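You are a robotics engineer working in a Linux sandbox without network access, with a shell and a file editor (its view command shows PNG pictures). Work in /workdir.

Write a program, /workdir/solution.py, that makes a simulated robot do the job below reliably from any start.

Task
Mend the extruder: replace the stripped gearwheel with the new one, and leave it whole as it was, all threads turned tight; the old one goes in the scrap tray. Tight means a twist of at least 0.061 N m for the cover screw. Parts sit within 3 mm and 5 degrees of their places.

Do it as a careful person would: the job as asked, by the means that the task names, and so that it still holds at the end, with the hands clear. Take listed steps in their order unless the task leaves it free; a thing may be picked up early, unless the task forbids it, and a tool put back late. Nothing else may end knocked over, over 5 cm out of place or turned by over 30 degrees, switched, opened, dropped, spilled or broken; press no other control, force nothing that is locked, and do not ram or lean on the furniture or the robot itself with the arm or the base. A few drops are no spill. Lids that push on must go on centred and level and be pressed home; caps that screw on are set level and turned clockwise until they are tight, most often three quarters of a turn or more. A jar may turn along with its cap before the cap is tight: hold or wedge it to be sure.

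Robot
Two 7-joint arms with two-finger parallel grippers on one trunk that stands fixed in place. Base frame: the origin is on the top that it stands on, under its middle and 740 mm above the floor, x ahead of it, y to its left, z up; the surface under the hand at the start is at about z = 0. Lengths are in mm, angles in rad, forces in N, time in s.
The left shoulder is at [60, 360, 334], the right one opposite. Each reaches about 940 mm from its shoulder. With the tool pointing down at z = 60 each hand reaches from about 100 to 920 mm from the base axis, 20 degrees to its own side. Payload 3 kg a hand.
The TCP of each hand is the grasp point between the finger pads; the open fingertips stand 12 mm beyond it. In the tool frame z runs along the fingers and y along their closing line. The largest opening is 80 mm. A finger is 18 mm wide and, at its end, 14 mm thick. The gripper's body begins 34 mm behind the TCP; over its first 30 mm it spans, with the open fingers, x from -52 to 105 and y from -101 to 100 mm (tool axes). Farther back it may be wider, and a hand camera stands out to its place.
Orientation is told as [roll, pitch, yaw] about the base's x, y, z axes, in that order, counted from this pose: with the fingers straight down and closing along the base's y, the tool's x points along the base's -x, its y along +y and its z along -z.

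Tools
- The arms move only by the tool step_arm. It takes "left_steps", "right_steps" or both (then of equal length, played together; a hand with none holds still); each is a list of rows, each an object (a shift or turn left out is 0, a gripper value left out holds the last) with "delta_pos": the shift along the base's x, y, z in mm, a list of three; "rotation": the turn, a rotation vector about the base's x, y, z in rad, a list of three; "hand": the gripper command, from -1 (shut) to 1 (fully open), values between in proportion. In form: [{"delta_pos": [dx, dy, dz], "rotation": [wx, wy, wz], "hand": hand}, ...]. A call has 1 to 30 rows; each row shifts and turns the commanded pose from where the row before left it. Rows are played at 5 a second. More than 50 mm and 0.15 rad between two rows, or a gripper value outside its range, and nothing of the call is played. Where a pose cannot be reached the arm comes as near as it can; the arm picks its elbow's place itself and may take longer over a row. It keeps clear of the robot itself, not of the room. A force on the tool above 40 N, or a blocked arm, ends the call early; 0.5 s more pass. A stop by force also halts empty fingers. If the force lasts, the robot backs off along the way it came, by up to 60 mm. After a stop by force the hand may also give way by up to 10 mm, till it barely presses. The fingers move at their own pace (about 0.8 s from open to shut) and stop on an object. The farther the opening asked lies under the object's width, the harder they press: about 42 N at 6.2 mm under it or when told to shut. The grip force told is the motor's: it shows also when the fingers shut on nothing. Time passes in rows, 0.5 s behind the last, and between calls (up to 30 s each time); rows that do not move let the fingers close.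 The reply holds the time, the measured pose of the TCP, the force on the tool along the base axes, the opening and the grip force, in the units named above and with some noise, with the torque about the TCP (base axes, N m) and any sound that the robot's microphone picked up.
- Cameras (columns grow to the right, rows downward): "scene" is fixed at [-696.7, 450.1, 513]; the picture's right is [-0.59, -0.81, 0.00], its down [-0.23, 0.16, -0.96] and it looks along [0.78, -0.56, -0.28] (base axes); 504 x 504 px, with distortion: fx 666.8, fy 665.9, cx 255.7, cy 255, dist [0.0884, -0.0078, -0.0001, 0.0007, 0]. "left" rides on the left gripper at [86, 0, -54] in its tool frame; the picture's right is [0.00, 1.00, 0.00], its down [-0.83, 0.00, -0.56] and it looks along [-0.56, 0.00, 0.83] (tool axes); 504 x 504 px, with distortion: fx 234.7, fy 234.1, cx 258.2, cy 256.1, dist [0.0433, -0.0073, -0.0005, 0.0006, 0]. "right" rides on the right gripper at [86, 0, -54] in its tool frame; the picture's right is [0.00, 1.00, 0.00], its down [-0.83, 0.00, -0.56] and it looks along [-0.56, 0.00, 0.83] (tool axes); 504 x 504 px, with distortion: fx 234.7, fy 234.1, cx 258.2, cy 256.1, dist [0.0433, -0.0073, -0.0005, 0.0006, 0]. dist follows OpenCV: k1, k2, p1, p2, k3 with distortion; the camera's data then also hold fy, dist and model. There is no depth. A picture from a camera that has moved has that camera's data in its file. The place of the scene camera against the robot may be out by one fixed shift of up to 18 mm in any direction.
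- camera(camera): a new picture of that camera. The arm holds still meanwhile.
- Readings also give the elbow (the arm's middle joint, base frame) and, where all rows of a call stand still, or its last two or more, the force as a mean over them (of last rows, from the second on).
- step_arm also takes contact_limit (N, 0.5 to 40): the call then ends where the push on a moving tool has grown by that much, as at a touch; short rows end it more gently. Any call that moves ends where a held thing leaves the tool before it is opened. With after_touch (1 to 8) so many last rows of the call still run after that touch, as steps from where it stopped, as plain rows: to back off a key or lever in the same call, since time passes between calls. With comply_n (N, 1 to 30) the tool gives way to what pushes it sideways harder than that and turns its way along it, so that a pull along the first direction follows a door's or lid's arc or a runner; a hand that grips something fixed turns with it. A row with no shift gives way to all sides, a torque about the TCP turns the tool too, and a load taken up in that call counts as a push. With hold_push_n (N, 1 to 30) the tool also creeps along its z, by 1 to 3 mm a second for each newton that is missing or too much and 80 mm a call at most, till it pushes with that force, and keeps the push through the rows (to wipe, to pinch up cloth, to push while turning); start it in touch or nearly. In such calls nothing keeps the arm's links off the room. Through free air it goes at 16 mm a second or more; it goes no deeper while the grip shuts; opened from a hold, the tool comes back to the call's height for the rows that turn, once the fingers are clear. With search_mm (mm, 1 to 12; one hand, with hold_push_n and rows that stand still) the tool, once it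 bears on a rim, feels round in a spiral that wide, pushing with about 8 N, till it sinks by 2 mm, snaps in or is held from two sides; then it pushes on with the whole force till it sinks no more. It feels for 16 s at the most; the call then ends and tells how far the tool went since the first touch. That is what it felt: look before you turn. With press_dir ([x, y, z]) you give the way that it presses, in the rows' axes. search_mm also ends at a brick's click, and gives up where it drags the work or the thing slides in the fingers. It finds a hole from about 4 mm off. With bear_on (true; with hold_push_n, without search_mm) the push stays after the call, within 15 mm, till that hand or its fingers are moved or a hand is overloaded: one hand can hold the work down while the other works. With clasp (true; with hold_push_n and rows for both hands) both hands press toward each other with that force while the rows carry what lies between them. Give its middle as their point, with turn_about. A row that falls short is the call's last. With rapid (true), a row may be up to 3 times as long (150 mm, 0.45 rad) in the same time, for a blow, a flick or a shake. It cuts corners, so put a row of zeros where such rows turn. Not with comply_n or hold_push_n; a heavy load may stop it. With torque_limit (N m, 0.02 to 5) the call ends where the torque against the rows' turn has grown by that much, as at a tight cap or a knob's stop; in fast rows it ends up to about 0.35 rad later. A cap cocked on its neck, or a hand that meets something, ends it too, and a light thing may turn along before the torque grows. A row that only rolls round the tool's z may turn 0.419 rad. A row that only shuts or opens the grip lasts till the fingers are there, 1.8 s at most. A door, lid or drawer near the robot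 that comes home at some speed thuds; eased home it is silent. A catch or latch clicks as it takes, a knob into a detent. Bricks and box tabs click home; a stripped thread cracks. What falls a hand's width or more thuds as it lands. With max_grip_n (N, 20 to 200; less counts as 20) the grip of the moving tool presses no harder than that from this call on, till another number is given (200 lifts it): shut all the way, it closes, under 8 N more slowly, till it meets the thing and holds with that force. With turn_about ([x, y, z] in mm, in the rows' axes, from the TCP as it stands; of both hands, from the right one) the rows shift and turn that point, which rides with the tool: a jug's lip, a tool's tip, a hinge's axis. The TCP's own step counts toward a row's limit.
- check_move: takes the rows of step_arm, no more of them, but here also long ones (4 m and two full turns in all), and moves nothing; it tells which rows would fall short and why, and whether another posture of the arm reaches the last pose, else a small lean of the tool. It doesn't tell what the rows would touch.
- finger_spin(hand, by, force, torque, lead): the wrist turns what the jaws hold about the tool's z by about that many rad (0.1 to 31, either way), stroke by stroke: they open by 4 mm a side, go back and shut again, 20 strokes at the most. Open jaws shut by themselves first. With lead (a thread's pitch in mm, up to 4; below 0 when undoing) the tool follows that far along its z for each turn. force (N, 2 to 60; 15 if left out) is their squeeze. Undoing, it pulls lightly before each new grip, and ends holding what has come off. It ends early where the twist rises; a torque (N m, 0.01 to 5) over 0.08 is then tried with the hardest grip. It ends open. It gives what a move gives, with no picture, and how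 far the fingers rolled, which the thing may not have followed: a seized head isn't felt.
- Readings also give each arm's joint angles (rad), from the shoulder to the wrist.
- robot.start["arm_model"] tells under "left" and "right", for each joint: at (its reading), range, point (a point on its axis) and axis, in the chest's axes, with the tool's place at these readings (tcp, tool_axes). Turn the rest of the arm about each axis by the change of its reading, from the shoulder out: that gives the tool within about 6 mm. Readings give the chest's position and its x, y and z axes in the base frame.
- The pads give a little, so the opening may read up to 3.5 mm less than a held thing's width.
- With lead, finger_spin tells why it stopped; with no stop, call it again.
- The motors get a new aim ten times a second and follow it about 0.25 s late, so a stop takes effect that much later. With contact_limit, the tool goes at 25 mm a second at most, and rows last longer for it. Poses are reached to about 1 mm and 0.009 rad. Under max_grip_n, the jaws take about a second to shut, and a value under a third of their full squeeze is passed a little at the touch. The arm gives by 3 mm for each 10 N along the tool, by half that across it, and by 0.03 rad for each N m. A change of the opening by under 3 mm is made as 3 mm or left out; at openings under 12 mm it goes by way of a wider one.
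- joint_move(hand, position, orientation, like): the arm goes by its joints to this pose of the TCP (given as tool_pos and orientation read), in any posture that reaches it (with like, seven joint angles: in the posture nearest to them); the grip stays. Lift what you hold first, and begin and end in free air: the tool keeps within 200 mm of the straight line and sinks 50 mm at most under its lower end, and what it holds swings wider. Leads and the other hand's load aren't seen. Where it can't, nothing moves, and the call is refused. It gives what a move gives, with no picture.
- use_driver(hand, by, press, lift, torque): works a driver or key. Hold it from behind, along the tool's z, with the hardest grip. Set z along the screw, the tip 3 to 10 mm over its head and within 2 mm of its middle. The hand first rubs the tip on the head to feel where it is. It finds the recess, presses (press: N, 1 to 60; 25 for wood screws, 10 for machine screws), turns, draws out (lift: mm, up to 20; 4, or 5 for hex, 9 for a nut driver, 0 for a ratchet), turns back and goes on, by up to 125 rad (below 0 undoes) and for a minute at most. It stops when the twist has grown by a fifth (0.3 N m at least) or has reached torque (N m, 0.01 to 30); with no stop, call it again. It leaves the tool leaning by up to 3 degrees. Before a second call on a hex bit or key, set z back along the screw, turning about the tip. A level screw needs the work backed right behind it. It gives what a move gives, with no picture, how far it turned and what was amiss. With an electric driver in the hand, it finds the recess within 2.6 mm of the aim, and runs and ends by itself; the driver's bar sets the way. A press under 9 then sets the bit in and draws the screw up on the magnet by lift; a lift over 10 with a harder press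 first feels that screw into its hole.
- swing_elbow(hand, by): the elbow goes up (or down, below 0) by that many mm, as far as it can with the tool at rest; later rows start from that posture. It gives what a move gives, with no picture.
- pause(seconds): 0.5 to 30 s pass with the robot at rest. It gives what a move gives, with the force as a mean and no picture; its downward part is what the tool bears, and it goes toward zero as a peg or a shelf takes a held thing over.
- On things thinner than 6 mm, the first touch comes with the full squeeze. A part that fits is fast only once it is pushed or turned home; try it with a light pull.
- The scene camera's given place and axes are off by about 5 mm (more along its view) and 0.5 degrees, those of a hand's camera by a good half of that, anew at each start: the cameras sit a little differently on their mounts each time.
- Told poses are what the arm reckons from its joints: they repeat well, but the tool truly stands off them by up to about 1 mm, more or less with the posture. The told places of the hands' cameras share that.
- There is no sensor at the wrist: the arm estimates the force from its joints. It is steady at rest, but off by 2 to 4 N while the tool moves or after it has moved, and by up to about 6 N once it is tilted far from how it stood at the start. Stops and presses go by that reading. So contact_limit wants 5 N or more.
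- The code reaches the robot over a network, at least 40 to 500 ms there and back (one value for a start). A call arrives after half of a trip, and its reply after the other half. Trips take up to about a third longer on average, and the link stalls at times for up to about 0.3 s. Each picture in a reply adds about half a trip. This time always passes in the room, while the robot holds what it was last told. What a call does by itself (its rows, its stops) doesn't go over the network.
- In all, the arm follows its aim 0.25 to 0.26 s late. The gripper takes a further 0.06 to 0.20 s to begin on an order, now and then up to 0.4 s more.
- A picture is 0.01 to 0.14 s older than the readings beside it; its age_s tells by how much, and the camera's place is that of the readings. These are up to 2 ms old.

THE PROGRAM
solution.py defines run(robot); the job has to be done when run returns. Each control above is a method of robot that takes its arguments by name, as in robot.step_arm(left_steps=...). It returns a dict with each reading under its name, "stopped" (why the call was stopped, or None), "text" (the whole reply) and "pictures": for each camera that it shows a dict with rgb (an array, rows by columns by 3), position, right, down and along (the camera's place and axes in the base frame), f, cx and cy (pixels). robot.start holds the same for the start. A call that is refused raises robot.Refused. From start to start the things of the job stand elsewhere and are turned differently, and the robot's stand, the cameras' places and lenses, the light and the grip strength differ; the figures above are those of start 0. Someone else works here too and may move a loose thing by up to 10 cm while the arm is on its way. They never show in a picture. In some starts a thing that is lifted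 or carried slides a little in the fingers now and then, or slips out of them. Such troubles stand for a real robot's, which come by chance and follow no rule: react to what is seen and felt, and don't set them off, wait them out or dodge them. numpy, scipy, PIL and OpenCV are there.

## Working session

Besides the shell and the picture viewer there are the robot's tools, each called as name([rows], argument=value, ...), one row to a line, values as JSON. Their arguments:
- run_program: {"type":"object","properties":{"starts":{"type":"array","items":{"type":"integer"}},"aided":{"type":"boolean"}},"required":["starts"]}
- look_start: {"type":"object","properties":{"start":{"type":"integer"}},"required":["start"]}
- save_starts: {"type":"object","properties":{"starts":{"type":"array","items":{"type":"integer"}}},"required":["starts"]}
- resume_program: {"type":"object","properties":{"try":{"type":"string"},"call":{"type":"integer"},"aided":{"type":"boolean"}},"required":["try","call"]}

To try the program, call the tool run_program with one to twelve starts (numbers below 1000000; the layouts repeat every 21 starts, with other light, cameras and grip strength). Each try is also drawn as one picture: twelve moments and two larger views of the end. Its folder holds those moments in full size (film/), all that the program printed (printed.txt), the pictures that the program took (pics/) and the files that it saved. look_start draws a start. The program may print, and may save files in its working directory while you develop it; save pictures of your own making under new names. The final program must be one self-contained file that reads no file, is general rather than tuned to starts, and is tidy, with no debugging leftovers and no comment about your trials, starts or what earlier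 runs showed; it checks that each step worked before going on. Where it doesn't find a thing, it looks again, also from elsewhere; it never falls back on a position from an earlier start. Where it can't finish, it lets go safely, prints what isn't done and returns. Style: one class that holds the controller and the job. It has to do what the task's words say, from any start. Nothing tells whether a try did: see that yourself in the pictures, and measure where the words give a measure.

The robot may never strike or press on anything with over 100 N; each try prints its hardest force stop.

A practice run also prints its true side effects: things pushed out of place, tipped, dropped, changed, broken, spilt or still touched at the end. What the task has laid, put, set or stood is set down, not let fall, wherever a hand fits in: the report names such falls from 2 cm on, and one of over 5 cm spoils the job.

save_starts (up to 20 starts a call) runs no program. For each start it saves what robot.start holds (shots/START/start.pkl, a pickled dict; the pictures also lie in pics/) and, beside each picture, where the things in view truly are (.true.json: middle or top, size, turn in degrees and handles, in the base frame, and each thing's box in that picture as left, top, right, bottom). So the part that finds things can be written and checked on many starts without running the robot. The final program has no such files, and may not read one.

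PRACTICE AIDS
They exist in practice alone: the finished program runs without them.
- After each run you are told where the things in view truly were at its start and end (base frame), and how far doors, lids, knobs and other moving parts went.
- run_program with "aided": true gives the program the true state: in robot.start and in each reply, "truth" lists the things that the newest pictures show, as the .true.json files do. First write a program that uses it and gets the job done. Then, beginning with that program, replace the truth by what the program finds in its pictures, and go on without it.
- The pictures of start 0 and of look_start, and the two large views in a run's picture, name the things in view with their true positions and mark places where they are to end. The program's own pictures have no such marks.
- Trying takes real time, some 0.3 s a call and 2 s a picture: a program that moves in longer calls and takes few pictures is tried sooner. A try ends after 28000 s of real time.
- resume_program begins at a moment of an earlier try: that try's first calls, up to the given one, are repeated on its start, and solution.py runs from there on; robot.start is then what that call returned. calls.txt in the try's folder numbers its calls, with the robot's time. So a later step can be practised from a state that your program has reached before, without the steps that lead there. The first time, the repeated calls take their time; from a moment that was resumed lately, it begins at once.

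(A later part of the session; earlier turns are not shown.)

```bash
cd /workdir; cat src/motion.py src/plan.py src/vision.py
```

```text
    # ------------------------------------------------------------------ the arms

    def call(self, name, **arguments):
        reply = getattr(self.robot, name)(**arguments)
        if "left_tool_pos" in reply:
            self.state = reply
        return reply

    @property
    def width(self):
        return self.state["left_gripper_width"]

    def measured(self):
        """The hand's pose as read, with the yaw counted on from the commanded one."""
        _, tilt, yaw = self.state["left_orientation"]
        return np.array([*self.state["left_tool_pos"], self.aim[3] + wrap(yaw - self.aim[3]), tilt])

    def measured_frame(self):
        return Rotation.from_euler("xyz", self.state["left_orientation"]).as_matrix() @ FINGERS_DOWN

    def rows(self, poses):
        """One row for each pose, from the commanded one on, and the poses as they will be commanded."""
        rows, aims = [], []
        pose, frame = self.aim, self.aim_frame
        for wanted in poses:
            shift = np.round(wanted[:3] - pose[:3], 1)  # the arm takes tenths of a mm
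            turn = Rotation.from_matrix(tool_frame(wanted) @ frame.T).as_rotvec()
            pose, frame = np.r_[pose[:3] + shift, wanted[3:]], tool_frame(wanted)
            rows.append({"delta_pos": shift.tolist(), "rotation": turn.tolist()})
            aims.append(pose)
        return rows, np.array(aims)

    def play(self, poses, **options):
        """Go through the poses, a row each. Returns None, or why the move ended early."""
        for first in range(0, len(poses), 30):
            rows, aims = self.rows(poses[first:first + 30])
            reply = self.call("step_arm", left_steps=rows, **options)
            why = reply["stopped"] or next((key for key in reply if "out of reach" in key), None)
            if why is None:
                self.aim, self.aim_frame = aims[-1], tool_frame(aims[-1])
                continue
            line = np.vstack([between(a, b, 0.1) for a, b in zip([self.aim, *aims], aims)])
            off = line - self.measured()
            off[:, 3] = wrap(off[:, 3])
            self.aim = line[length(off * POSE_SCALE).argmin()]
            self.aim_frame = tool_frame(self.aim)
            if "row's line" not in why:
                self.aim, self.aim_frame = self.measured(), self.measured_frame()
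            return why
        return None

    def move(self, goal, step=15, **options):
        """Go straight to the pose."""
        return self.play(between(self.aim, goal, step), **options)

    def settle(self):
        """After a move through free air: follow any drift of the arm's own aim from the one reckoned here."""
        self.aim = self.aim + 0.4 * (self.measured() - self.aim) * [1, 1, 1, 0, 0]

    def grip(self, opening):
        self.call("step_arm", left_steps=[{"hand": opening / 40 - 1}])
        self.opening, self.last_opening = opening or self.width + 2, opening or self.last_opening
        return self.width

    def park_right_arm(self, shoulder):
        """Stretch the right arm out to its side, high up, with its first joint at this angle."""
        model = self.robot.start["arm_model"]["right"]
        joints = [shoulder, -0.3, -1.57 - shoulder, 1.6, 0.0, 1.4, -0.8]
        tcp, axes = np.array(model["tcp"]), np.array(model["tool_axes"]).T
        for i in reversed(range(7)):
            turn = Rotation.from_rotvec(unit(np.array(model["axis"][i])) * (joints[i] - model["at"][i])).as_matrix()
            tcp, axes = model["point"][i] + turn @ (tcp - model["point"][i]), turn @ axes
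        try:
            self.call("joint_move", hand="right", position=(tcp + self.robot.start["chest position"]).tolist(),
                      orientation=Rotation.from_matrix(axes @ FINGERS_DOWN).as_euler("xyz").tolist(), like=joints)
        except self.robot.Refused:
            return False
        self.aim, self.aim_frame = self.measured(), self.measured_frame()
        return True

    # ------------------------------------------------------------------ keeping clear

    @staticmethod
    def arm_balls(poses):
        """Balls round the hand and wrist at each pose, and how much reach and wrist turn is left there."""
        frames = tool_frame(poses)
        along = frames[:, :, 2]
        span = poses[:, :3] - 207 * along - LEFT_SHOULDER
        elbow = 0.44 * span + np.sqrt(np.maximum(326 ** 2 - (0.44 * (length(span) - 80)) ** 2, 3600))[:, None] * UP
        inward = elbow - span
        inward = unit(inward - (inward * along).sum(1)[:, None] * along)
        wrist = LEFT_SHOULDER + span + 88 * inward
        across = 32 * np.cross(along, inward)
        balls = np.concatenate([HAND_BALLS[:, :3] @ frames.transpose(0, 2, 1) + poses[:, None, :3],
                                (wrist + across)[:, None], (wrist - across)[:, None]], 1)
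        roll = np.arctan2((inward * frames[:, :, 1]).sum(1), (inward * frames[:, :, 0]).sum(1))
        upright_roll = poses[:, 3] - np.arctan2(span[:, 1], span[:, 0])
        roll = upright_roll + wrap(roll - upright_roll)
        spare = np.minimum(718 - length(wrist - LEFT_SHOULDER), 100 * np.minimum(1.9 - roll, roll + 3.6))
        return balls, np.r_[HAND_BALLS[:, 3], 61, 61], spare

    def robot_clearance(self, poses, shoulders=None):
        """For each pose, the gap from the arm to the rest of the robot and to its own limits."""
        balls, radii, gap = self.arm_balls(poses)
        top = RIGHT_BASE + 334 * UP
        lobes = [turned(angle)[:, 1] for angle in shoulders or self.state["right_joint angles"][:1]]
        shoulder = [(segment_distance(balls, top + 62 * lobe, top - 79 * lobe) - 70 - radii).min(1) for lobe in lobes]
        base = (segment_distance(balls, RIGHT_BASE, RIGHT_BASE + 107 * UP) - 101 - radii).min(1)
        pole = (segment_distance(balls, 0 * UP, 900 * UP) - 45 - radii).min(1)
        refusals = [length((poses - pose) * POSE_SCALE) - 10 for pose in self.refused]
        return np.min([gap, np.max(shoulder, 0), base, pole, *refusals], 0)

    def clearance(self, poses, close_to=None, shoulders=None):
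        """For each pose, the least gap round the arm, up to 30 mm.

        With close_to, the hand is at its work: what it holds does not count, and the fingers may come
        as close as they like to the bench and to the obstacles named.
        """
        poses = np.atleast_2d(poses)
        fingers = self.finger_points + [0, self.opening / 2, 0]
        points = np.vstack([self.body_points, fingers, fingers * [1, -1, 1], self.load[:None if close_to is None else 0]])
        points = np.float32(points @ tool_frame(poses).transpose(0, 2, 1) + poses[:, None, :3])
        body = points[:, :len(self.body_points)]
        gap = np.min([self.robot_clearance(poses, shoulders), body[..., 2].min(1) - 4,
                      points[..., 2].min(1) + (0 if close_to is None else 30)], 0).clip(max=30)
        balls, radii, _ = self.arm_balls(poses)
        for name, (centre, axes, half, rounding) in self.obstacles.items():
            gaps = box_distance((balls - centre) @ axes, half) - rounding - radii
            gap = np.minimum(gap, gaps[:, WRIST_BALLS:].min(1))
            near = (gaps.min(1) < gap + 60) & (gap > -5)
            local = ((body if name in (close_to or ()) else points)[near] - np.float32(centre)) @ np.float32(axes)
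            gap[near] = np.minimum(gap[near], box_distance(local, np.float32(half)).min(1) - rounding)
        return gap

    def route(self, goal):
        """Corners of a clear way from the hand to the goal, or None."""
        ends = np.array([self.aim, goal])
        at_ends = self.clearance(ends)

        def clear(start, end):
            poses = between(start, end, 7)
            wanted = np.minimum(0.8 * at_ends, at_ends) - 0.5 + 0.06 * length((poses[:, None] - ends) * POSE_SCALE)
            wanted = wanted.min(1).clip(max=14)
            return all((self.clearance(poses[i::4]) >= wanted[i::4]).all() for i in range(min(4, len(poses))))

        if clear(*ends):
            return [goal]
        for height in np.arange(ends[:, 2].max(), 280, 25):
            path = [self.aim, *(np.r_[end[:2], height, end[3:]] for end in ends), goal]
            if all(clear(a, b) for a, b in zip(path, path[1:])):
                return path[1:]
        # Otherwise two trees of clear moves grow from the ends till they meet. A branch lists its poses from the root.
        low, high = [0, -520, 60, -5.0, ends[:, 4].min() - 0.3], [420, 50, 380, 0.5, ends[:, 4].max() + 0.3]
        trees = [[[self.aim]], [[goal]]]
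        for attempt in range(2500):
            tree, other = trees[attempt % 2], trees[1 - attempt % 2]
            target = self.random.uniform(low, high)
            if attempt % 8 < 4:
                target = raised(tree[self.random.integers(len(tree))][-1], 15) + self.random.normal(0, 15, 5) / POSE_SCALE
            branch = min(tree, key=lambda poses: length((poses[-1] - target) * POSE_SCALE))
            target = between(branch[-1], target, 60)[0]
            if not clear(branch[-1], target):
                continue
            tree.append(branch + [target])
            twin = min(other, key=lambda poses: length((poses[-1] - target) * POSE_SCALE))
            if clear(target, twin[-1]):
                path = (tree[-1] + twin[::-1])[::-1 if attempt % 2 else 1]
                corners = [0]
                while corners[-1] < len(path) - 1:
                    at = corners[-1]
                    corners.append(next(i for i in range(len(path) - 1, at, -1) if i == at + 1 or clear(path[at], path[i])))
                return [path[i] for i in corners[1:]]
        return None

    def paced(self, corners):
        """Poses for the rows along a way: short rows where there is little room, and a rest at the end."""
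        poses = []
        for start, end in zip([self.aim, *corners], corners):
            fine = between(start, end, 3)
            longest = min(13, int(0.145 * len(fine) / max(length((end - start)[3:]), 1e-6)))
            strides = np.clip(self.clearance(fine) / 2, 2, longest).astype(int)
            at = -1
            while at < len(fine) - 1:
                at = min(at + strides[at + 1:at + 1 + longest].min(), len(fine) - 1)
                poses.append(fine[at])
        return poses + poses[-1:]

    def first_refused(self, poses):
        """The index of the first of these poses, taken in turn, that the arm would not get to, or None."""
        report = self.robot.check_move(left_steps=self.rows(poses)[0]).get("left hand would fall short")
        row = re.search(r"row (\d+)", report or "")
        return int(row.group(1)) - 1 if row else None

    def travel(self, goal, then=()):
        """Go to the goal round all obstacles, provided that the arm could go on through the poses in then."""
        self.turn_right_shoulder(np.array([goal, *then]))
        for _ in range(4):
            corners = self.route(goal) if self.clearance(goal)[0] > 0 else None
            if corners is None:
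                return False
            path = np.array([self.aim, *corners, *then])
            spacing = max(35, length(np.diff(path, axis=0) * POSE_SCALE).sum() / max(30 - len(path), 1))
            legs = [between(a, b, spacing) for a, b in zip(path, path[1:])]
            checked = np.vstack(legs)[:30]
            refused = self.first_refused(checked)
            if refused is not None:
                self.refused.append(checked[refused])
                if refused >= sum(len(leg) for leg in legs[:len(corners)]) - 1:
                    return False
                continue
            why = self.play(self.paced(corners))
            if why is None:
                self.settle()
                return True
            if self.lost_load():
                return False
            self.refused.append(between(self.aim, goal, 25)[0])
        return False

    def turn_right_shoulder(self, poses):
        """Turn the right arm's wide shoulder out of the way of the left arm at these poses."""
        def room(shoulders=None):
            return self.robot_clearance(poses, shoulders).clip(-5, 12).mean()

        best = max(SHOULDER_ANGLES, key=lambda angle: room([angle]))
        if room([best]) > room() + 0.7:
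            if self.robot_clearance(self.aim[None], [best])[0] < 15 or not self.park_right_arm(best):
                corners = self.route(np.r_[OPEN_AIR, self.aim[3:]])
                if corners and self.play(self.paced(corners)) is None:
                    self.park_right_arm(best)

    def approach(self, poses, costs, rise=0.0, close_to=None, room=np.inf):
        """Go to rise mm above the best of these poses that there is room for. Returns that pose, or None."""
        gaps = np.minimum(room, self.clearance(poses, close_to, SHOULDER_ANGLES))
        for height, near in ((rise / 2, close_to), (rise, None)) if rise else ():
            fit = gaps > 1.5
            gaps[fit] = np.minimum(gaps[fit], self.clearance(raised(poses[fit], height), near, SHOULDER_ANGLES))
        scores = np.where(gaps > 1.5, 6 * np.log(gaps.clip(1, 16)) - costs, -np.inf)
        for _ in range(8):
            best = poses[scores.argmax()]
            if scores.max() == -np.inf or self.lost_load():
                break
            if self.travel(raised(best, rise), [best] if rise else []):
                return best
            scores[length((poses - best) * POSE_SCALE) < 25] = -np.inf
        return None

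    # ------------------------------------------------------------------ seeing

    def picture(self):
        picture = dict(self.robot.camera(camera="left")["pictures"]["left"])
        picture["axes"] = np.array([picture["right"], picture["down"], picture["along"]])
        picture["hand"] = (np.array(self.state["left_tool_pos"]), self.measured_frame())
        picture["width"] = self.width
        self.develop(picture)
        return picture

    def develop(self, picture):
        """Add the colour-balanced image, and a mask of what the hand itself does not hide."""
        rgb = picture["rgb"].astype(np.float32)
        if self.balance is None:
            grey = rgb[(rgb.min(2) > 0.7 * rgb.max(2)) & (rgb.max(2) < 240)].mean(0)
            self.balance = grey.mean() / grey
        picture["image"] = rgb * self.balance
        picture["clear"] = np.ones(rgb.shape[:2], np.float32)
        tcp, frame = picture["hand"]
        for box in FINGER_BOXES + [(-25, 25, -40, 102, -50, -34)]:
            corners = grid(*np.reshape(box, (3, 2))) + [0, picture["width"] / 2, 0]
            for side in ([1, 1, 1], [1, -1, 1]):
                hull = cv2.convexHull(self.project(picture, corners * side @ frame.T + tcp).round().astype(np.int32))
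                cv2.fillConvexPoly(picture["clear"], hull, 0)
        picture["clear"] = cv2.erode(picture["clear"], np.ones((5, 5)), borderValue=0)

    def past_load(self, picture):
        """The picture without the part that the held thing hides."""
        tcp, frame = picture["hand"]
        clear = picture["clear"].copy()
        if len(self.load):
            hull = cv2.convexHull(self.project(picture, self.load @ frame.T + tcp).round().astype(np.int32))
            cv2.fillConvexPoly(clear, hull, 0)
        return {**picture, "clear": cv2.erode(clear, np.ones((5, 5)))}

    def camera_place(self, picture, mount=None):
        """The camera's position and axes, corrected for how it sits on its mount."""
        mount = self.mount if mount is None else mount
        return picture["position"] + mount[:3] @ picture["axes"], cv2.Rodrigues(mount[3:].copy())[0] @ picture["axes"]

    def project(self, picture, points, mount=None):
        position, axes = self.camera_place(picture, mount)
        local = (points - position) @ axes.T
        depth = np.maximum(local[..., 2], 0.3 * length(local) + 1e-6)
        x, y = local[..., 0] / depth, local[..., 1] / depth
        k1, k2, p1, p2, k3 = picture.get("dist", np.zeros(5))
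        r2 = np.minimum(x * x + y * y, 3)
        gain = 1 + r2 * (k1 + r2 * (k2 + r2 * k3))
        return np.stack([picture["cx"] + picture["f"] * (x * gain + 2 * p1 * x * y + p2 * (r2 + 2 * x * x)),
                         picture["cy"] + picture.get("fy", picture["f"]) * (y * gain + 2 * p2 * x * y + p1 * (r2 + 2 * y * y))], -1)

    def bench_maps(self, pictures, shade, height):
        """What each picture shows on a level plane over the bench, and where it shows anything."""
        points = np.dstack([BENCH, np.full(BENCH.shape[:2], height)])
        pixels = [self.project(picture, points) for picture in pictures]
        return (np.array([sample(shade(picture["image"]), at) for picture, at in zip(pictures, pixels)]),
                np.array([sample(picture["clear"], at) > 0.9 for picture, at in zip(pictures, pixels)]))

    def find_edges(self, picture, edges, points, axes, reach):
        """Where each edge point shows, within reach pixels: the pixel, the normal in the picture, and a weight."""
        pixels, normals = self.project(picture, points), edges[:, 3:6] @ axes.T
        across = self.project(picture, points + 0.3 * normals) - pixels
        along = unit(self.project(picture, points + 0.3 * np.cross(normals, axes[:, 2])) - pixels)
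        across = unit(across - (across * along).sum(1)[:, None] * along)
        steps = np.arange(-reach - 1, reach + 1.01, 0.5)
        line = pixels[:, None] + steps[:, None] * across[:, None]
        profile = sum(sample(picture["image"], line + side * along[:, None]) for side in (-0.8, 0, 0.8)) / 3
        profile = (profile * edges[:, None, 6:9]).sum(-1) * 70 / (profile.mean((1, 2))[:, None] + 15)
        fall = np.maximum(profile[:, :-4] - profile[:, 4:], 0) * (sample(picture["clear"], line).min(1) > 0.5)[:, None]
        steps = steps[2:-2]
        peak = steps[(fall * np.exp(-0.5 * (steps / (1.2 * reach)) ** 2)).argmax(1)]
        near = (np.abs(steps - peak[:, None]) < 1.6) * fall
        near = np.maximum(near - 0.5 * near.max(1, keepdims=True), 0) + 1e-9
        found = pixels + across * ((near * steps).sum(1) / near.sum(1))[:, None]
        facing = (edges[:, 3:5] * unit((self.camera_place(picture)[0] - points) @ axes[:, :2])).sum(1)
        shown = (sample(picture["clear"], pixels[:, None])[:, 0] > 0.5) & (edges[:, 9] < facing) & (facing < edges[:, 10])
        return found, across, shown * np.clip((2 * near.max(1) - 4) / 10, 0, 1), shown

    def fit(self, pictures, edges, place, slack=FLAT, reach=8, calibrate=False):
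        """Fit a shape's edges to the pictures, from a guess at its place.

        slack tells how far the guess may be off, as a shift and a turn along its own axes.
        Returns the place, and for each picture the share of the edges that were seen.
        """
        slack = np.r_[slack, self.mount_slack]
        mount = self.mount

        def posed(change):
            change = change * slack
            origin, axes = place[0] + place[1] @ change[:3], place[1] @ cv2.Rodrigues(change[3:6].copy())[0]
            return edges[:, :3] @ axes.T + origin, origin, axes, mount + change[6:]

        def misses(change):
            points, _, _, trial_mount = posed(change)
            return [((self.project(picture, points, trial_mount) - pixels) * across).sum(1)
                    for picture, (pixels, across, _, _) in zip(pictures, found)]

        change = np.zeros(len(slack))
        for pixels_off in [reach] * 2 + [r for r in (6, 4, 3) if r < reach] + [2, 2]:
            points, _, axes, self.mount = posed(change)
            found = [self.find_edges(picture, edges, points, axes, pixels_off) for picture in pictures]
            weights = np.concatenate([weight for _, _, weight, _ in found])
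            for _ in range(3):
                miss = np.concatenate(misses(change))
                slopes = np.stack([(np.concatenate(misses(change + 1e-3 * step)) - miss) / 1e-3 if free else 0 * miss
                                   for step, free in zip(np.eye(len(slack)), slack)], 1)
                weighed = slopes.T * weights / (1 + (miss / (0.25 * pixels_off)) ** 2)
                change = change - np.linalg.solve(weighed @ slopes + np.eye(len(slack)), weighed @ miss + change)
        _, origin, axes, self.mount = posed(change)
        seen = [((np.abs(miss) < 0.9) * weight).sum() / max(shown.sum(), 40)
                for miss, (_, _, weight, shown) in zip(misses(change), found)]
        self.mount = self.mount if calibrate else mount
        return (origin, axes), np.array(seen)

    def fit_either_way(self, pictures, edges, place, slack=FLAT, reach=10):
        """The better of the fits from this place and from half a turn on."""
        return max((self.fit(pictures, edges, (place[0], place[1] @ turned(yaw)), slack, reach) for yaw in (0, np.pi)),
                   key=lambda fit: fit[1].sum())

    def confirm(self, edges, place):
        """Where a thing is by one picture from here, or None if it is not about where it was noted."""
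        found, seen = self.fit([self.past_load(self.picture())], edges, place, reach=9)
        return found if seen[0] > (0.25 if length(found[0] - place[0]) < 1.5 else 0.45) else None

    def screw_lifts(self, pictures, place):
        """How far each screw stands above its seat in the cover, by where the far rim of its head shows."""
        lifts = np.arange(-1, 9, 0.1)
        scores = 0
        for picture in pictures:
            green = tint(picture["image"], GREEN)
            tops = (SCREWS[:, None] + lifts[:, None] * UP) @ place[1].T + place[0]
            away = place[0] - self.camera_place(picture)[0]
            arc = turned(np.arctan2(away[1], away[0]) + np.linspace(-1, 1, 9))[:, :, 0]
            inside, outside = (sample(green, self.project(picture, tops.reshape(-1, 1, 3) + radius * arc)) for radius in (3.8, 5.0))
            scores = scores + (outside - inside).mean(1).reshape(2, -1)
        return lifts[scores.argmax(1)]
```

```bash
cd /workdir; cat src/survey.py src/gear.py; sed -n 1,260p src/job.py
```

```text
    # ------------------------------------------------------------------ finding things on the bench

    def search(self, pictures, shape, height, slack=FLAT):
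        """The place at this height where the shape's edges fit best, or None."""
        maps, shown = self.bench_maps(pictures, lambda image: tint(image, shape.colour), height + shape.top)
        mask = ((maps > 0.2) | ~shown).all(0) & shown.any(0)
        best, best_seen = None, 0.5
        for contour in cv2.findContours(np.uint8(mask), cv2.RETR_EXTERNAL, cv2.CHAIN_APPROX_SIMPLE)[0]:
            corners = cv2.boxPoints(cv2.minAreaRect(BENCH[contour[:, 0, 1], contour[:, 0, 0]].astype(np.float32)))
            long, short = sorted(np.diff(corners[:3], axis=0), key=length, reverse=True)
            if not (0.75 < length(long) / shape.size[0] < 1.7 and 0.75 < length(short) / shape.size[1] < 2):
                continue
            guess = np.r_[corners.mean(0), height], turned(np.arctan2(long[1], long[0]))
            place, seen = self.fit_either_way(pictures, shape.edges, guess, slack)
            if np.sort(seen)[-2:].mean() > best_seen:
                best, best_seen = place, np.sort(seen)[-2:].mean()
        return best

    def find_driver(self, pictures, colour):
        """The x and y of an upright driver with a handle of this colour, or None."""
        layers = []
        for height in (90, 105, 120, 135):
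            maps, shown = self.bench_maps(pictures, lambda image: np.float32(tint(image, colour) > 0.55), height)
            narrow = np.array([blurred(layer, 2.5) - 0.8 * blurred(layer, 10) for layer in maps])
            layers.append(np.where(shown, narrow, 1).min(0) * (shown.sum(0) > 1))
        edges = DRIVER.copy()
        edges[:, 6:9] = np.sign(edges[:, 6:7]) * colour
        for guess in peaks(np.min(layers, 0) + np.mean(layers, 0), 0.5, 4):
            place, seen = self.fit(pictures, edges, (np.r_[guess, DRIVER_TOP], np.eye(3)), [6, 6, 2, 0, 0, 0], 6)
            if np.sort(seen)[-2:].mean() > 0.5:
                return place[0][:2]
        return None

    def find_leaflet(self, pictures):
        """The middle and the heading of the long, white edge on which the leaflet stands, or None."""
        maps, shown = self.bench_maps(pictures, lambda image: np.log(image.min(2) + 10), 2.0)
        smooth = np.array([cv2.blur(layer, (3, 3)) for layer in maps])
        steps = np.clip(np.roll(smooth, -2, 1) - np.roll(smooth, 2, 1), -0.3, 0.3)
        steps = np.float32(mean_where(steps, np.roll(shown, -4, 1) & np.roll(shown, 4, 1)))
        whiter = np.clip(np.roll(smooth, -4, 1) - np.roll(smooth, 9, 1), -0.3, 0.3)
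        steps += mean_where(whiter, np.roll(shown, -6, 1) & np.roll(shown, 11, 1))
        best, best_score = None, 0.2
        for yaw in np.arange(-0.6, 0.6, 0.01):
            points = BENCH[200, 220] + (BENCH[120:280] - BENCH[200, 220]) @ turned(yaw)[:2, :2].T
            score = cv2.blur(sample(steps, (points - BENCH[0, 0])[..., ::-1] / 2), (210, 1), borderType=cv2.BORDER_CONSTANT)
            if score.max() > best_score:
                best, best_score = (points.reshape(-1, 2)[score.argmax()], yaw), score.max()
        return best

    def roundness(self, pictures):
        """A map of how much each spot of the bench looks like the middle of a gearwheel."""
        score = np.zeros(BENCH.shape[:2])
        for height in (15.0, 23.0):
            maps, shown = self.bench_maps(pictures, lambda image: np.log(image.mean(2) + 15), height)
            offsets = grid(np.arange(-9, 10), np.arange(-9, 10)).reshape(19, 19, 2)
            rim = np.exp(-0.5 * ((length(offsets) - 6.3) / 0.8) ** 2)
            twice = np.exp(2j * np.arctan2(offsets[..., 0], offsets[..., 1])) * rim / rim.sum()
            rounds = []
            for layer in maps:
                slope = cv2.Sobel(layer, -1, 1, 0) + 1j * cv2.Sobel(layer, -1, 0, 1)
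                lines = slope ** 2 / (np.abs(slope) ** 2 + 0.3 ** 2)
                rounds.append(cv2.filter2D(lines.real, -1, twice.real) + cv2.filter2D(lines.imag, -1, twice.imag))
            inside = np.array([blurred(mask, 4) > 0.97 for mask in shown])
            score = np.maximum(score, (np.array(rounds) * inside).sum(0) / (inside.sum(0) + 0.5))
        return score

    def changes(self, before, after):
        """A map of how much each spot of the bench has changed between two sets of pictures from the same poses."""
        def detail(image):
            shade = np.log(image.mean(2) + 15)
            return blurred(shade, 0.8) - blurred(shade, 6)

        (old, shown), (new, also_shown) = (self.bench_maps(pictures, detail, DISC_MIDDLE) for pictures in (before, after))
        count = min(len(before), len(after))
        shown = shown[:count] & also_shown[:count]
        return np.exp(mean_where(np.log([blurred(np.abs(a - b), 3) + 0.01 for a, b in zip(old, new)]), shown)) * (shown.sum(0) > 1)

    def bare_bench(self, pictures):
        """A map of how far each spot is from the nearest edge or colour, in mm."""
        shades, shown = self.bench_maps(pictures, lambda image: np.log(blurred(image.mean(2), 1) + 15), 1.0)
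        slopes = np.array([np.hypot(cv2.Sobel(layer, -1, 1, 0), cv2.Sobel(layer, -1, 0, 1)) for layer in shades])
        colours, _ = self.bench_maps(pictures, lambda image: np.ptp(blurred(image, 1), axis=2) / (image.mean(2) + 15), 1.0)
        bare = ((slopes < 0.2) & (colours < 0.25) & shown).sum(0) >= np.maximum(shown.sum(0) - 1, 2)
        return 2 * cv2.distanceTransform(np.uint8(cv2.medianBlur(np.uint8(bare), 3)), cv2.DIST_L2, 3)

    # ------------------------------------------------------------------ seeing a gearwheel

    @staticmethod
    def line_map(picture, sigma):
        """For each pixel, the products of the shade's slopes, whatever the contrast there."""
        shade = np.log(blurred(picture["image"].mean(2), 0.5) + 12)
        x, y = cv2.Sobel(shade, -1, 1, 0, scale=1 / 8), cv2.Sobel(shade, -1, 0, 1, scale=1 / 8)
        contrast = 0.5 * (x * x + y * y + blurred(x * x + y * y, 2)) + 0.02 ** 2
        return blurred(np.dstack([x * x, 2 * x * y, y * y]) / contrast[..., None], sigma)

    def gear_scores(self, picture, lines, middles, axes):
        """How well the picture's lines agree with a gearwheel that has its disc at each middle, along each axis."""
        radius, angle, height = GEAR_MARKS[:, :3].T
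        outward, around = turned(angle)[:, :, 0], turned(angle)[:, :, 1]
        view = unit(self.camera_place(picture)[0] - middles)
        rise = (view * axes).sum(1)[:, None]
        front = unit(view - rise * axes)
        frames = np.stack([front, np.cross(axes, front), axes], 1)
        points = middles[:, None] + (radius[:, None] * outward + (height - DISC_MIDDLE)[:, None] * UP) @ frames
        ways = (GEAR_MARKS[:, 3:4] * outward + GEAR_MARKS[:, 4:5] * around + GEAR_MARKS[:, 5:6] * UP) @ frames
        pixels = self.project(picture, points)
        u, v = np.moveaxis(unit(self.project(picture, points + 0.3 * ways) - pixels), -1, 0)
        strength = (sample(lines, pixels) * np.stack([v * v, -u * v, u * u], -1)).sum(-1)
        facing = GEAR_MARKS[:, 6] * np.cos(angle) * np.sqrt(1.001 - rise ** 2) + GEAR_MARKS[:, 7] * rise + GEAR_MARKS[:, 8]
        return (strength * (3 * facing).clip(0, 1)) @ GEAR_MARKS[:, 9]

    def fit_gear(self, pictures, middles, axes, slack, frame=np.eye(3)):
        """Fit a gearwheel to the pictures, from guesses at its disc's middle and its axis. Returns its place and a score.

        slack tells how far the best guess may be off: a shift along the frame's axes, and a turn about them.
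        """
        middles, axes = np.atleast_2d(middles, axes)
        guesses, changes, spread = np.arange(len(middles)), np.zeros((len(middles), 6)), 1.0
        for sigma in (2.0, 1.3, 0.8, 0.5):
            maps = [self.line_map(picture, sigma) for picture in pictures]
            for _ in range(4):
                parents = self.random.integers(len(guesses), size=250)
                guesses = np.r_[guesses, guesses[parents]]
                changes = np.vstack([changes, changes[parents] + self.random.normal(0, spread, (250, 6)) * (np.array(slack) > 0)])
                shifts, turns = ((changes * slack).reshape(-1, 2, 3) @ frame.T).transpose(1, 0, 2)
                tried = middles[guesses] + shifts, Rotation.from_rotvec(turns).apply(axes[guesses])
                scores = np.mean([self.gear_scores(picture, lines, *tried) for picture, lines in zip(pictures, maps)], 0)
                best = np.argsort(0.02 * length(changes) ** 2 - scores)[:int(8 + 30 * spread)]
                guesses, changes, spread = guesses[best], changes[best], 0.78 * spread
        middle, axis = tried[0][best[0]], tried[1][best[0]]
        return (middle - DISC_MIDDLE * axis, turned(np.arctan2(axis[1], axis[0]), np.arccos(min(axis[2], 1)))), scores[best[0]]

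    def gear_near(self, pictures, point):
        """The place and the score of the gearwheel that fits best near the point, however it lies."""
        middles = point + grid(np.arange(-9, 10, 2.25), np.arange(-9, 10, 2.25), [0, 3.5, 8])
        best = None
        for leans in GEAR_LEANS:
            axes = np.unique(turned(*grid(np.arange(18) * np.pi / 9, leans).T)[:, :, 2].round(6), axis=0)
            pairs = grid(np.arange(len(middles)), np.arange(len(axes)))
            fit = self.fit_gear(pictures, middles[pairs[:, 0]], unit(axes)[pairs[:, 1]], [1.5, 1.5, 2, 0.12, 0.12, 0.12])
            best = max(best or fit, fit, key=lambda fit: fit[1])
            if best[1] > GEAR_PLAIN:
                break
        return best

    def brownness(self, pictures, place):
        """How brown a gearwheel is: the stripped one is, the new one is grey."""
        points = grid([-8, 0, 8], [-8, 0, 8], [8, 14]) @ place[1].T + place[0]
        return np.median([sample(tint(picture["image"], BRASS), self.project(picture, points[None])) for picture in pictures])

    # ------------------------------------------------------------------ looking about

    def look_at(self, point, yaw=None, tilt=0.3, distance=135):
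        """A picture of the point from a clear side, as near as may be to this yaw and tilt of the hand."""
        options = grid(np.arange(-4.8, 0.5, 0.2), np.arange(-0.2, 0.7, 0.2), distance * np.array([1, 1.25, 1.6, 2.1]))
        frames = turned(options[:, 0], options[:, 1]) @ FINGERS_DOWN
        cameras = point - options[:, 2:] * (frames @ CAMERA_AXIS)
        sight = point + np.arange(35, 135, 10)[:, None, None] * unit(cameras - point)
        hidden = np.any([(box_distance((sight - centre) @ axes, half) < rounding + 12).any(0)
                         for centre, axes, half, rounding in self.obstacles.values()], 0)
        costs = (4 * np.abs(options[:, 0] - (self.aim[3] if yaw is None else yaw)) + 15 * np.abs(options[:, 1] - tilt)
                 + 12 * options[:, 2] / distance + 25 * hidden)
        self.approach(np.c_[cameras - frames @ CAMERA_PLACE, options[:, :2]], costs)
        return self.picture()

    def other_side(self):
        """A yaw from which a thing looks different than from this one."""
        return self.aim[3] + (1.6 if self.aim[3] < -2 else -1.6)

    def survey(self, poses=OVERVIEWS):
        """Picture the bench from above, and note what has to be kept clear of."""
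        self.overviews = [self.picture() for pose in poses if self.travel(np.array(pose, float))]
        require(len(self.overviews) > 1, "the bench could not be looked over")
        self.note_surroundings()

    def look_for(self, shape, place, note, tilt=0.3):
        """Look closely at a thing and note its place; if it is not there, search the bench. Tells whether it was found."""
        for attempt in range(4):
            if attempt % 2:
                self.survey(OVERVIEWS if attempt == 1 else OVERVIEWS + MORE_OVERVIEWS)
                origin, axes = self.search(self.overviews, shape, place[0][2]) or place
                place = origin, axes @ turned(np.pi * (axes[:, 0] @ place[1][:, 0] < 0))
                note(place)
            picture = self.look_at(place[0] + shape.top * UP, -1.5 * attempt if attempt else None, tilt)
            found, seen = self.fit([self.past_load(picture)], shape.edges, place, reach=10)
            if seen[0] > 0.6:
                note(found)
                return True
        return False

    def note_surroundings(self):
        for name, colour in (("red driver", RED), ("blue driver", BLUE)):
            spot = self.find_driver(self.overviews, colour)
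            if spot is not None:
                self.obstacles[name] = (np.r_[spot, 112], np.eye(3), np.array([0, 0, 30]), 12.5)
                self.obstacles[name + " socket"] = (np.r_[spot, 40], np.eye(3), np.array([0, 0, 40]), 9)
        foot = self.find_leaflet(self.overviews)
        if foot is not None:
            axes = turned(foot[1], 0.47)
            self.obstacles["leaflet"] = (np.r_[foot[0], 0] + axes @ [30, 0, 150], axes, np.array([30, 218, 150]), 0)
        tray = self.search(self.overviews, TRAY, TRAY_TOP)
        if tray is not None:
            self.note_tray(tray)

    def note_tray(self, place):
        self.tray = place
        self.obstacles["tray"] = (place[0] - 13 * UP, place[1], np.array([42, 35, 5]), 8)

    def note_extruder(self, place):
        self.extruder = origin, axes = place
        self.obstacles["base plate"] = (origin - 76 * UP, axes, np.array([65, 50, 3]), 0)
        self.obstacles["body"] = (origin - 51 * UP, axes, np.array([35, 22, 26]), 0)
        self.obstacles["shaft"] = (self.seat() + 19 * UP, axes, np.array([0, 0, 9]), 4)
        for index, screw in enumerate(SCREWS):
            self.obstacles[f"post {index}"] = (origin + axes @ screw - 22 * UP, axes, np.array([0, 0, 7]), 5.5)

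    def note_cover(self, place):
        self.cover = origin, axes = place
        self.obstacles["cover"] = (origin - 7.5 * axes[:, 2], axes, np.array([33, 18, 5.5]), 2)
        self.obstacles["screws"] = (origin + 5 * axes[:, 2], axes, np.array([27, 0, 0.5]), 4.3)

    def note_closed(self, place):
        self.note_extruder(place)
        self.note_cover(place)

    def note_gear(self, name, place):
        self.gears[name] = origin, axes = place
        self.obstacles[name] = (origin + DISC_MIDDLE * axes[:, 2], axes, np.zeros(3), 13.5)
        self.obstacles[name + " shaft"] = (origin + 16 * axes[:, 2], axes, np.array([0, 0, 12]), 4)

    def seat(self):
        """Where the end of a gearwheel's stub belongs."""
        return self.extruder[0] + self.extruder[1] @ BUSH - 7 * UP

    def find_extruder(self):
        """Find the closed extruder, and learn from all sides of it how the camera sits on the hand."""
        self.obstacles["unseen"] = (np.array([350, -300, 0]), np.eye(3), np.array([500, 700, 280]), 0)
        self.survey()
        if not {"red driver", "leaflet", "tray"} <= set(self.obstacles):
            self.survey(MORE_OVERVIEWS + OVERVIEWS)
        del self.obstacles["unseen"]
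        for _ in range(3):
            place = self.search(self.overviews, COVER, COVER_TOP)
            if place is not None:
                self.note_closed(place)
                pictures = [self.look_at(place[0], yaw, tilt) for yaw, tilt in ((-4.6, 0), (-3, 0), (-1.6, 0), (0, 0), (-0.4, 0.5))]
                place, seen = self.fit_either_way(pictures, COVER.edges, place, reach=16)
                if np.median(seen) > 0.55:
                    self.note_closed(self.fit(pictures + self.overviews, COVER.edges, place, reach=14, calibrate=True)[0])
                    self.mount_slack = np.zeros(6)
                    self.note_surroundings()
                    return require(self.tray is not None, "the scrap tray was not found")
            self.survey(MORE_OVERVIEWS + OVERVIEWS)
        require(False, "the extruder was not found")

    # ------------------------------------------------------------------ picking up and setting down

    def lost_load(self):
        return self.held is not None and self.width < self.held_width - 5

    def hold(self, place, points, widths):
        """Shut the fingers on the thing at this place, which has these points. Tells whether they have it."""
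        self.held_width = self.grip(0)
        if not widths[0] < self.held_width < widths[1]:
            return False
        self.held_points = points
        self.note_held(place)
        return True

    def note_held(self, place):
        tcp, frame = self.measured()[:3], self.measured_frame()
        self.held = ((place[0] - tcp) @ frame, frame.T @ place[1])
        self.load = self.held_points @ self.held[1].T + self.held[0]

    def held_place(self):
        frame = self.measured_frame()
        return self.measured()[:3] + frame @ self.held[0], frame @ self.held[1]

    def release(self, rise=26):
        """Open the fingers as far as they were before they shut, and draw them up."""
        self.grip(self.last_opening)
        self.held, self.load = None, np.zeros((0, 3))
        self.move(raised(self.aim, rise), step=7)

    def poses_to_set(self, origins, headings):
        """Hand poses that would put the held thing at these origins and headings, as upright as the hand can lean."""
        hand = self.held[1].T @ FINGERS_DOWN
        tilt = np.clip(np.arctan2(-hand[2, 0], hand[2, 2]), -0.44, 0.75)
        poses = hand_poses(np.atleast_2d(origins), np.atleast_1d(headings) + np.arctan2(-hand[0, 1], hand[1, 1]), tilt)
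        poses[:, :3] -= tool_frame(poses) @ self.held[0]
        return poses

    def poses_to_rest(self, spots, headings):
        """The same, with the held thing's lowest point as high as the spots."""
        poses = self.poses_to_set(spots, headings)
        poses[:, 2] = spots[:, 2] - (self.load @ tool_frame(poses[0])[2]).min()
        return poses

    def lower(self, pose, beyond=0.0, slow_from=0.0):
        """Go down to the pose and beyond it, till something is touched. Returns the height left above the pose."""
        stopped = self.aim[2] > pose[2] + slow_from + 1 and self.move(raised(pose, slow_from), step=5, contact_limit=8)
        if slow_from and not stopped:
            self.move(raised(pose, -beyond), step=1, contact_limit=6)
        return self.measured()[2] - pose[2]

    def feel_home(self, pose, depth, spread, tries):
        """Lower the held thing at one likely spot round the pose after another, till it goes in and is pressed home.

        It lies depth mm high where it misses. spread tells how far off it may be, ahead of the hand and to its side.
        """
        spots = grid(np.arange(-4, 4.1, 0.2), np.arange(-4, 4.1, 0.2), [0])
        chance = np.exp(-0.5 * length(spots[:, :2] / spread) ** 2)
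        spots = spots @ turned(pose[3]).T
        for _ in range(tries):
            target = pose + np.r_[spots[chance.argmax()], 0, 0]
            if not self.move(raised(target, depth + 4), step=4, contact_limit=8):
                self.settle()
            if self.lower(target, 2, depth + 4) < depth - 1.2:
                self.move(raised(target, -6), step=1, contact_limit=10)
            if self.lost_load() or self.measured()[2] < pose[2] + 0.4 * depth:
                return not self.lost_load()
            chance *= 1 - 0.9 * np.exp(-(length(spots[:, :2] + pose[:2] - self.measured()[:2]) / 0.9) ** 4)
            chance *= 1 - 0.3 * np.exp(-(length(spots[:, :2] + pose[:2] - target[:2]) / 0.5) ** 2)
            self.move(np.r_[self.aim[:2], pose[2] + depth + 4, pose[3:]], step=4)
        return False

    def free_spots(self, size, near):
        """Places on the bare bench for a thing of that size: spots, headings, and what speaks against each."""
        bare = self.bare_bench(self.overviews)
        spots = grid(np.arange(60, 400, 12), np.arange(-450, 60, 12), heading(self.extruder[1]) + np.arange(4) * np.pi / 2)
        corners = grid(np.linspace(-0.5, 0.5, 7) * size[0], np.linspace(-0.5, 0.5, 5) * size[1], [0.0])
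        points = corners @ turned(spots[:, 2]).transpose(0, 2, 1) + (spots * [1, 1, 0])[:, None]
        free = on_map(bare, points).min(1)
        taken = np.min([box_distance((points - centre) @ axes, half).min(1) - rounding
                        for centre, axes, half, rounding in self.obstacles.values()], 0)
        costs = length(spots[:, :2] - near[:2]) / 25 - 0.6 * free.clip(0, 15) + 20 * (free < 1)
        for name, wanted in ((NEW, 130), ("leaflet", 90), ("red driver socket", 110), ("blue driver socket", 110)):
            if name in self.obstacles:
                centre, axes, half, _ = self.obstacles[name]
                costs += (wanted - box_distance((spots * [1, 1, 0] - centre) @ axes, half)).clip(0) / 5
        best = np.argsort(np.where(taken > 12, costs, np.inf))[:400]
        return spots[best] * [1, 1, 0], spots[best, 2], costs[best]

    def set_aside(self, size, see_held):
        """Set the held thing down on a free spot of the bench. Returns its place, or None if the hand has lost it."""
        spots, headings, costs = self.free_spots(size, self.aim)
        poses = self.poses_to_rest(spots, headings)
        cramped = self.clearance(poses * [1, 1, 1, 1, -1] + [0, 0, 0, 0, 0.3], (), SHOULDER_ANGLES) < 4  # for the next grip
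        pose = self.approach(poses, costs + 15 * cramped + (60 - self.robot_clearance(poses, SHOULDER_ANGLES)).clip(0) / 6, 24, ())
        if self.lost_load():
            return None
        require(pose is not None, "there is no free place to set it down")
        see_held()
        place = self.held_place()
        self.lower(self.poses_to_rest(place[0][None] * [1, 1, 0], heading(place[1]))[0], 8, 12)
        if self.lost_load():
            return None
        place = self.held_place()
        self.release()
        return place

    # ------------------------------------------------------------------ the screws

    def see_closed_extruder(self):
        shape = COVER._replace(edges=cover_edges(self.lifts))
        require(self.look_for(shape, self.extruder, self.note_closed), "the extruder is no longer to be found")

    def see_screws(self):
        """Look at the screws from the side, and note how far each stands above its seat."""
        sides = heading(self.extruder[1]) + np.pi * np.arange(-2.5, 2)
        sides = sides[(sides > -4.4) & (sides < 0.6)]
        for _ in range(2):
            pictures = [self.look_at(self.extruder[0], sides[np.abs(sides - self.aim[3]).argmin()], -0.1)]
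            place, seen = self.fit(pictures, cover_edges(self.lifts), self.extruder)
            if seen[0] > 0.55:
                break
            self.see_closed_extruder()
        self.note_closed(place)
        lifts = self.screw_lifts(pictures, place)
        self.lifts = np.where(lifts > 3.3, SCREW_TRAVEL, lifts.clip(0))

    def screw_grip(self, index):
        return self.extruder[0] + self.extruder[1] @ SCREWS[index] + SCREW_GRIP * UP

    def stroke_ends(self, spot, shoulders=None):
        """The two hand poses at the ends of the longest clear turn of the fingers round this spot."""
        poses = np.array([[*spot, yaw, 0.0] for yaw in np.arange(-5.4, 0.8, 0.05)])
        if shoulders is None:
            self.turn_right_shoulder(poses)
        clear = np.minimum(*(self.clearance(raised(poses, height), ON_COVER, shoulders) for height in (0, 22))) > 4
        ends = np.flatnonzero(np.diff(np.r_[False, clear, False])).reshape(-1, 2)
        return poses[ends[np.diff(ends).argmax()] - [0, 1]] if len(ends) else poses[[0, 0]]

    def hover_over_screw(self, index, way):
        """Go to just above a screw. Returns the ends of a stroke that undoes it, or, with a way of -1, does it up."""
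        self.grip(SCREW_OPENING)
        for _ in range(14):
            first, last = self.stroke_ends(self.screw_grip(index))[::way]
            require(abs(last[3] - first[3]) > 0.3, "there is no room to turn a cover screw")
            if not self.travel(raised(first, 22), [first, last]):
                continue
            place = self.confirm(cover_edges(self.lifts), self.extruder)
            if place is None:
                self.see_closed_extruder()
                if length(self.screw_grip(index) - first[:3]) > 3 or not self.travel(raised(first, 22)):
                    continue
            self.note_closed(place or self.extruder)
            first[:3] = last[:3] = self.screw_grip(index)
            return first, last
```

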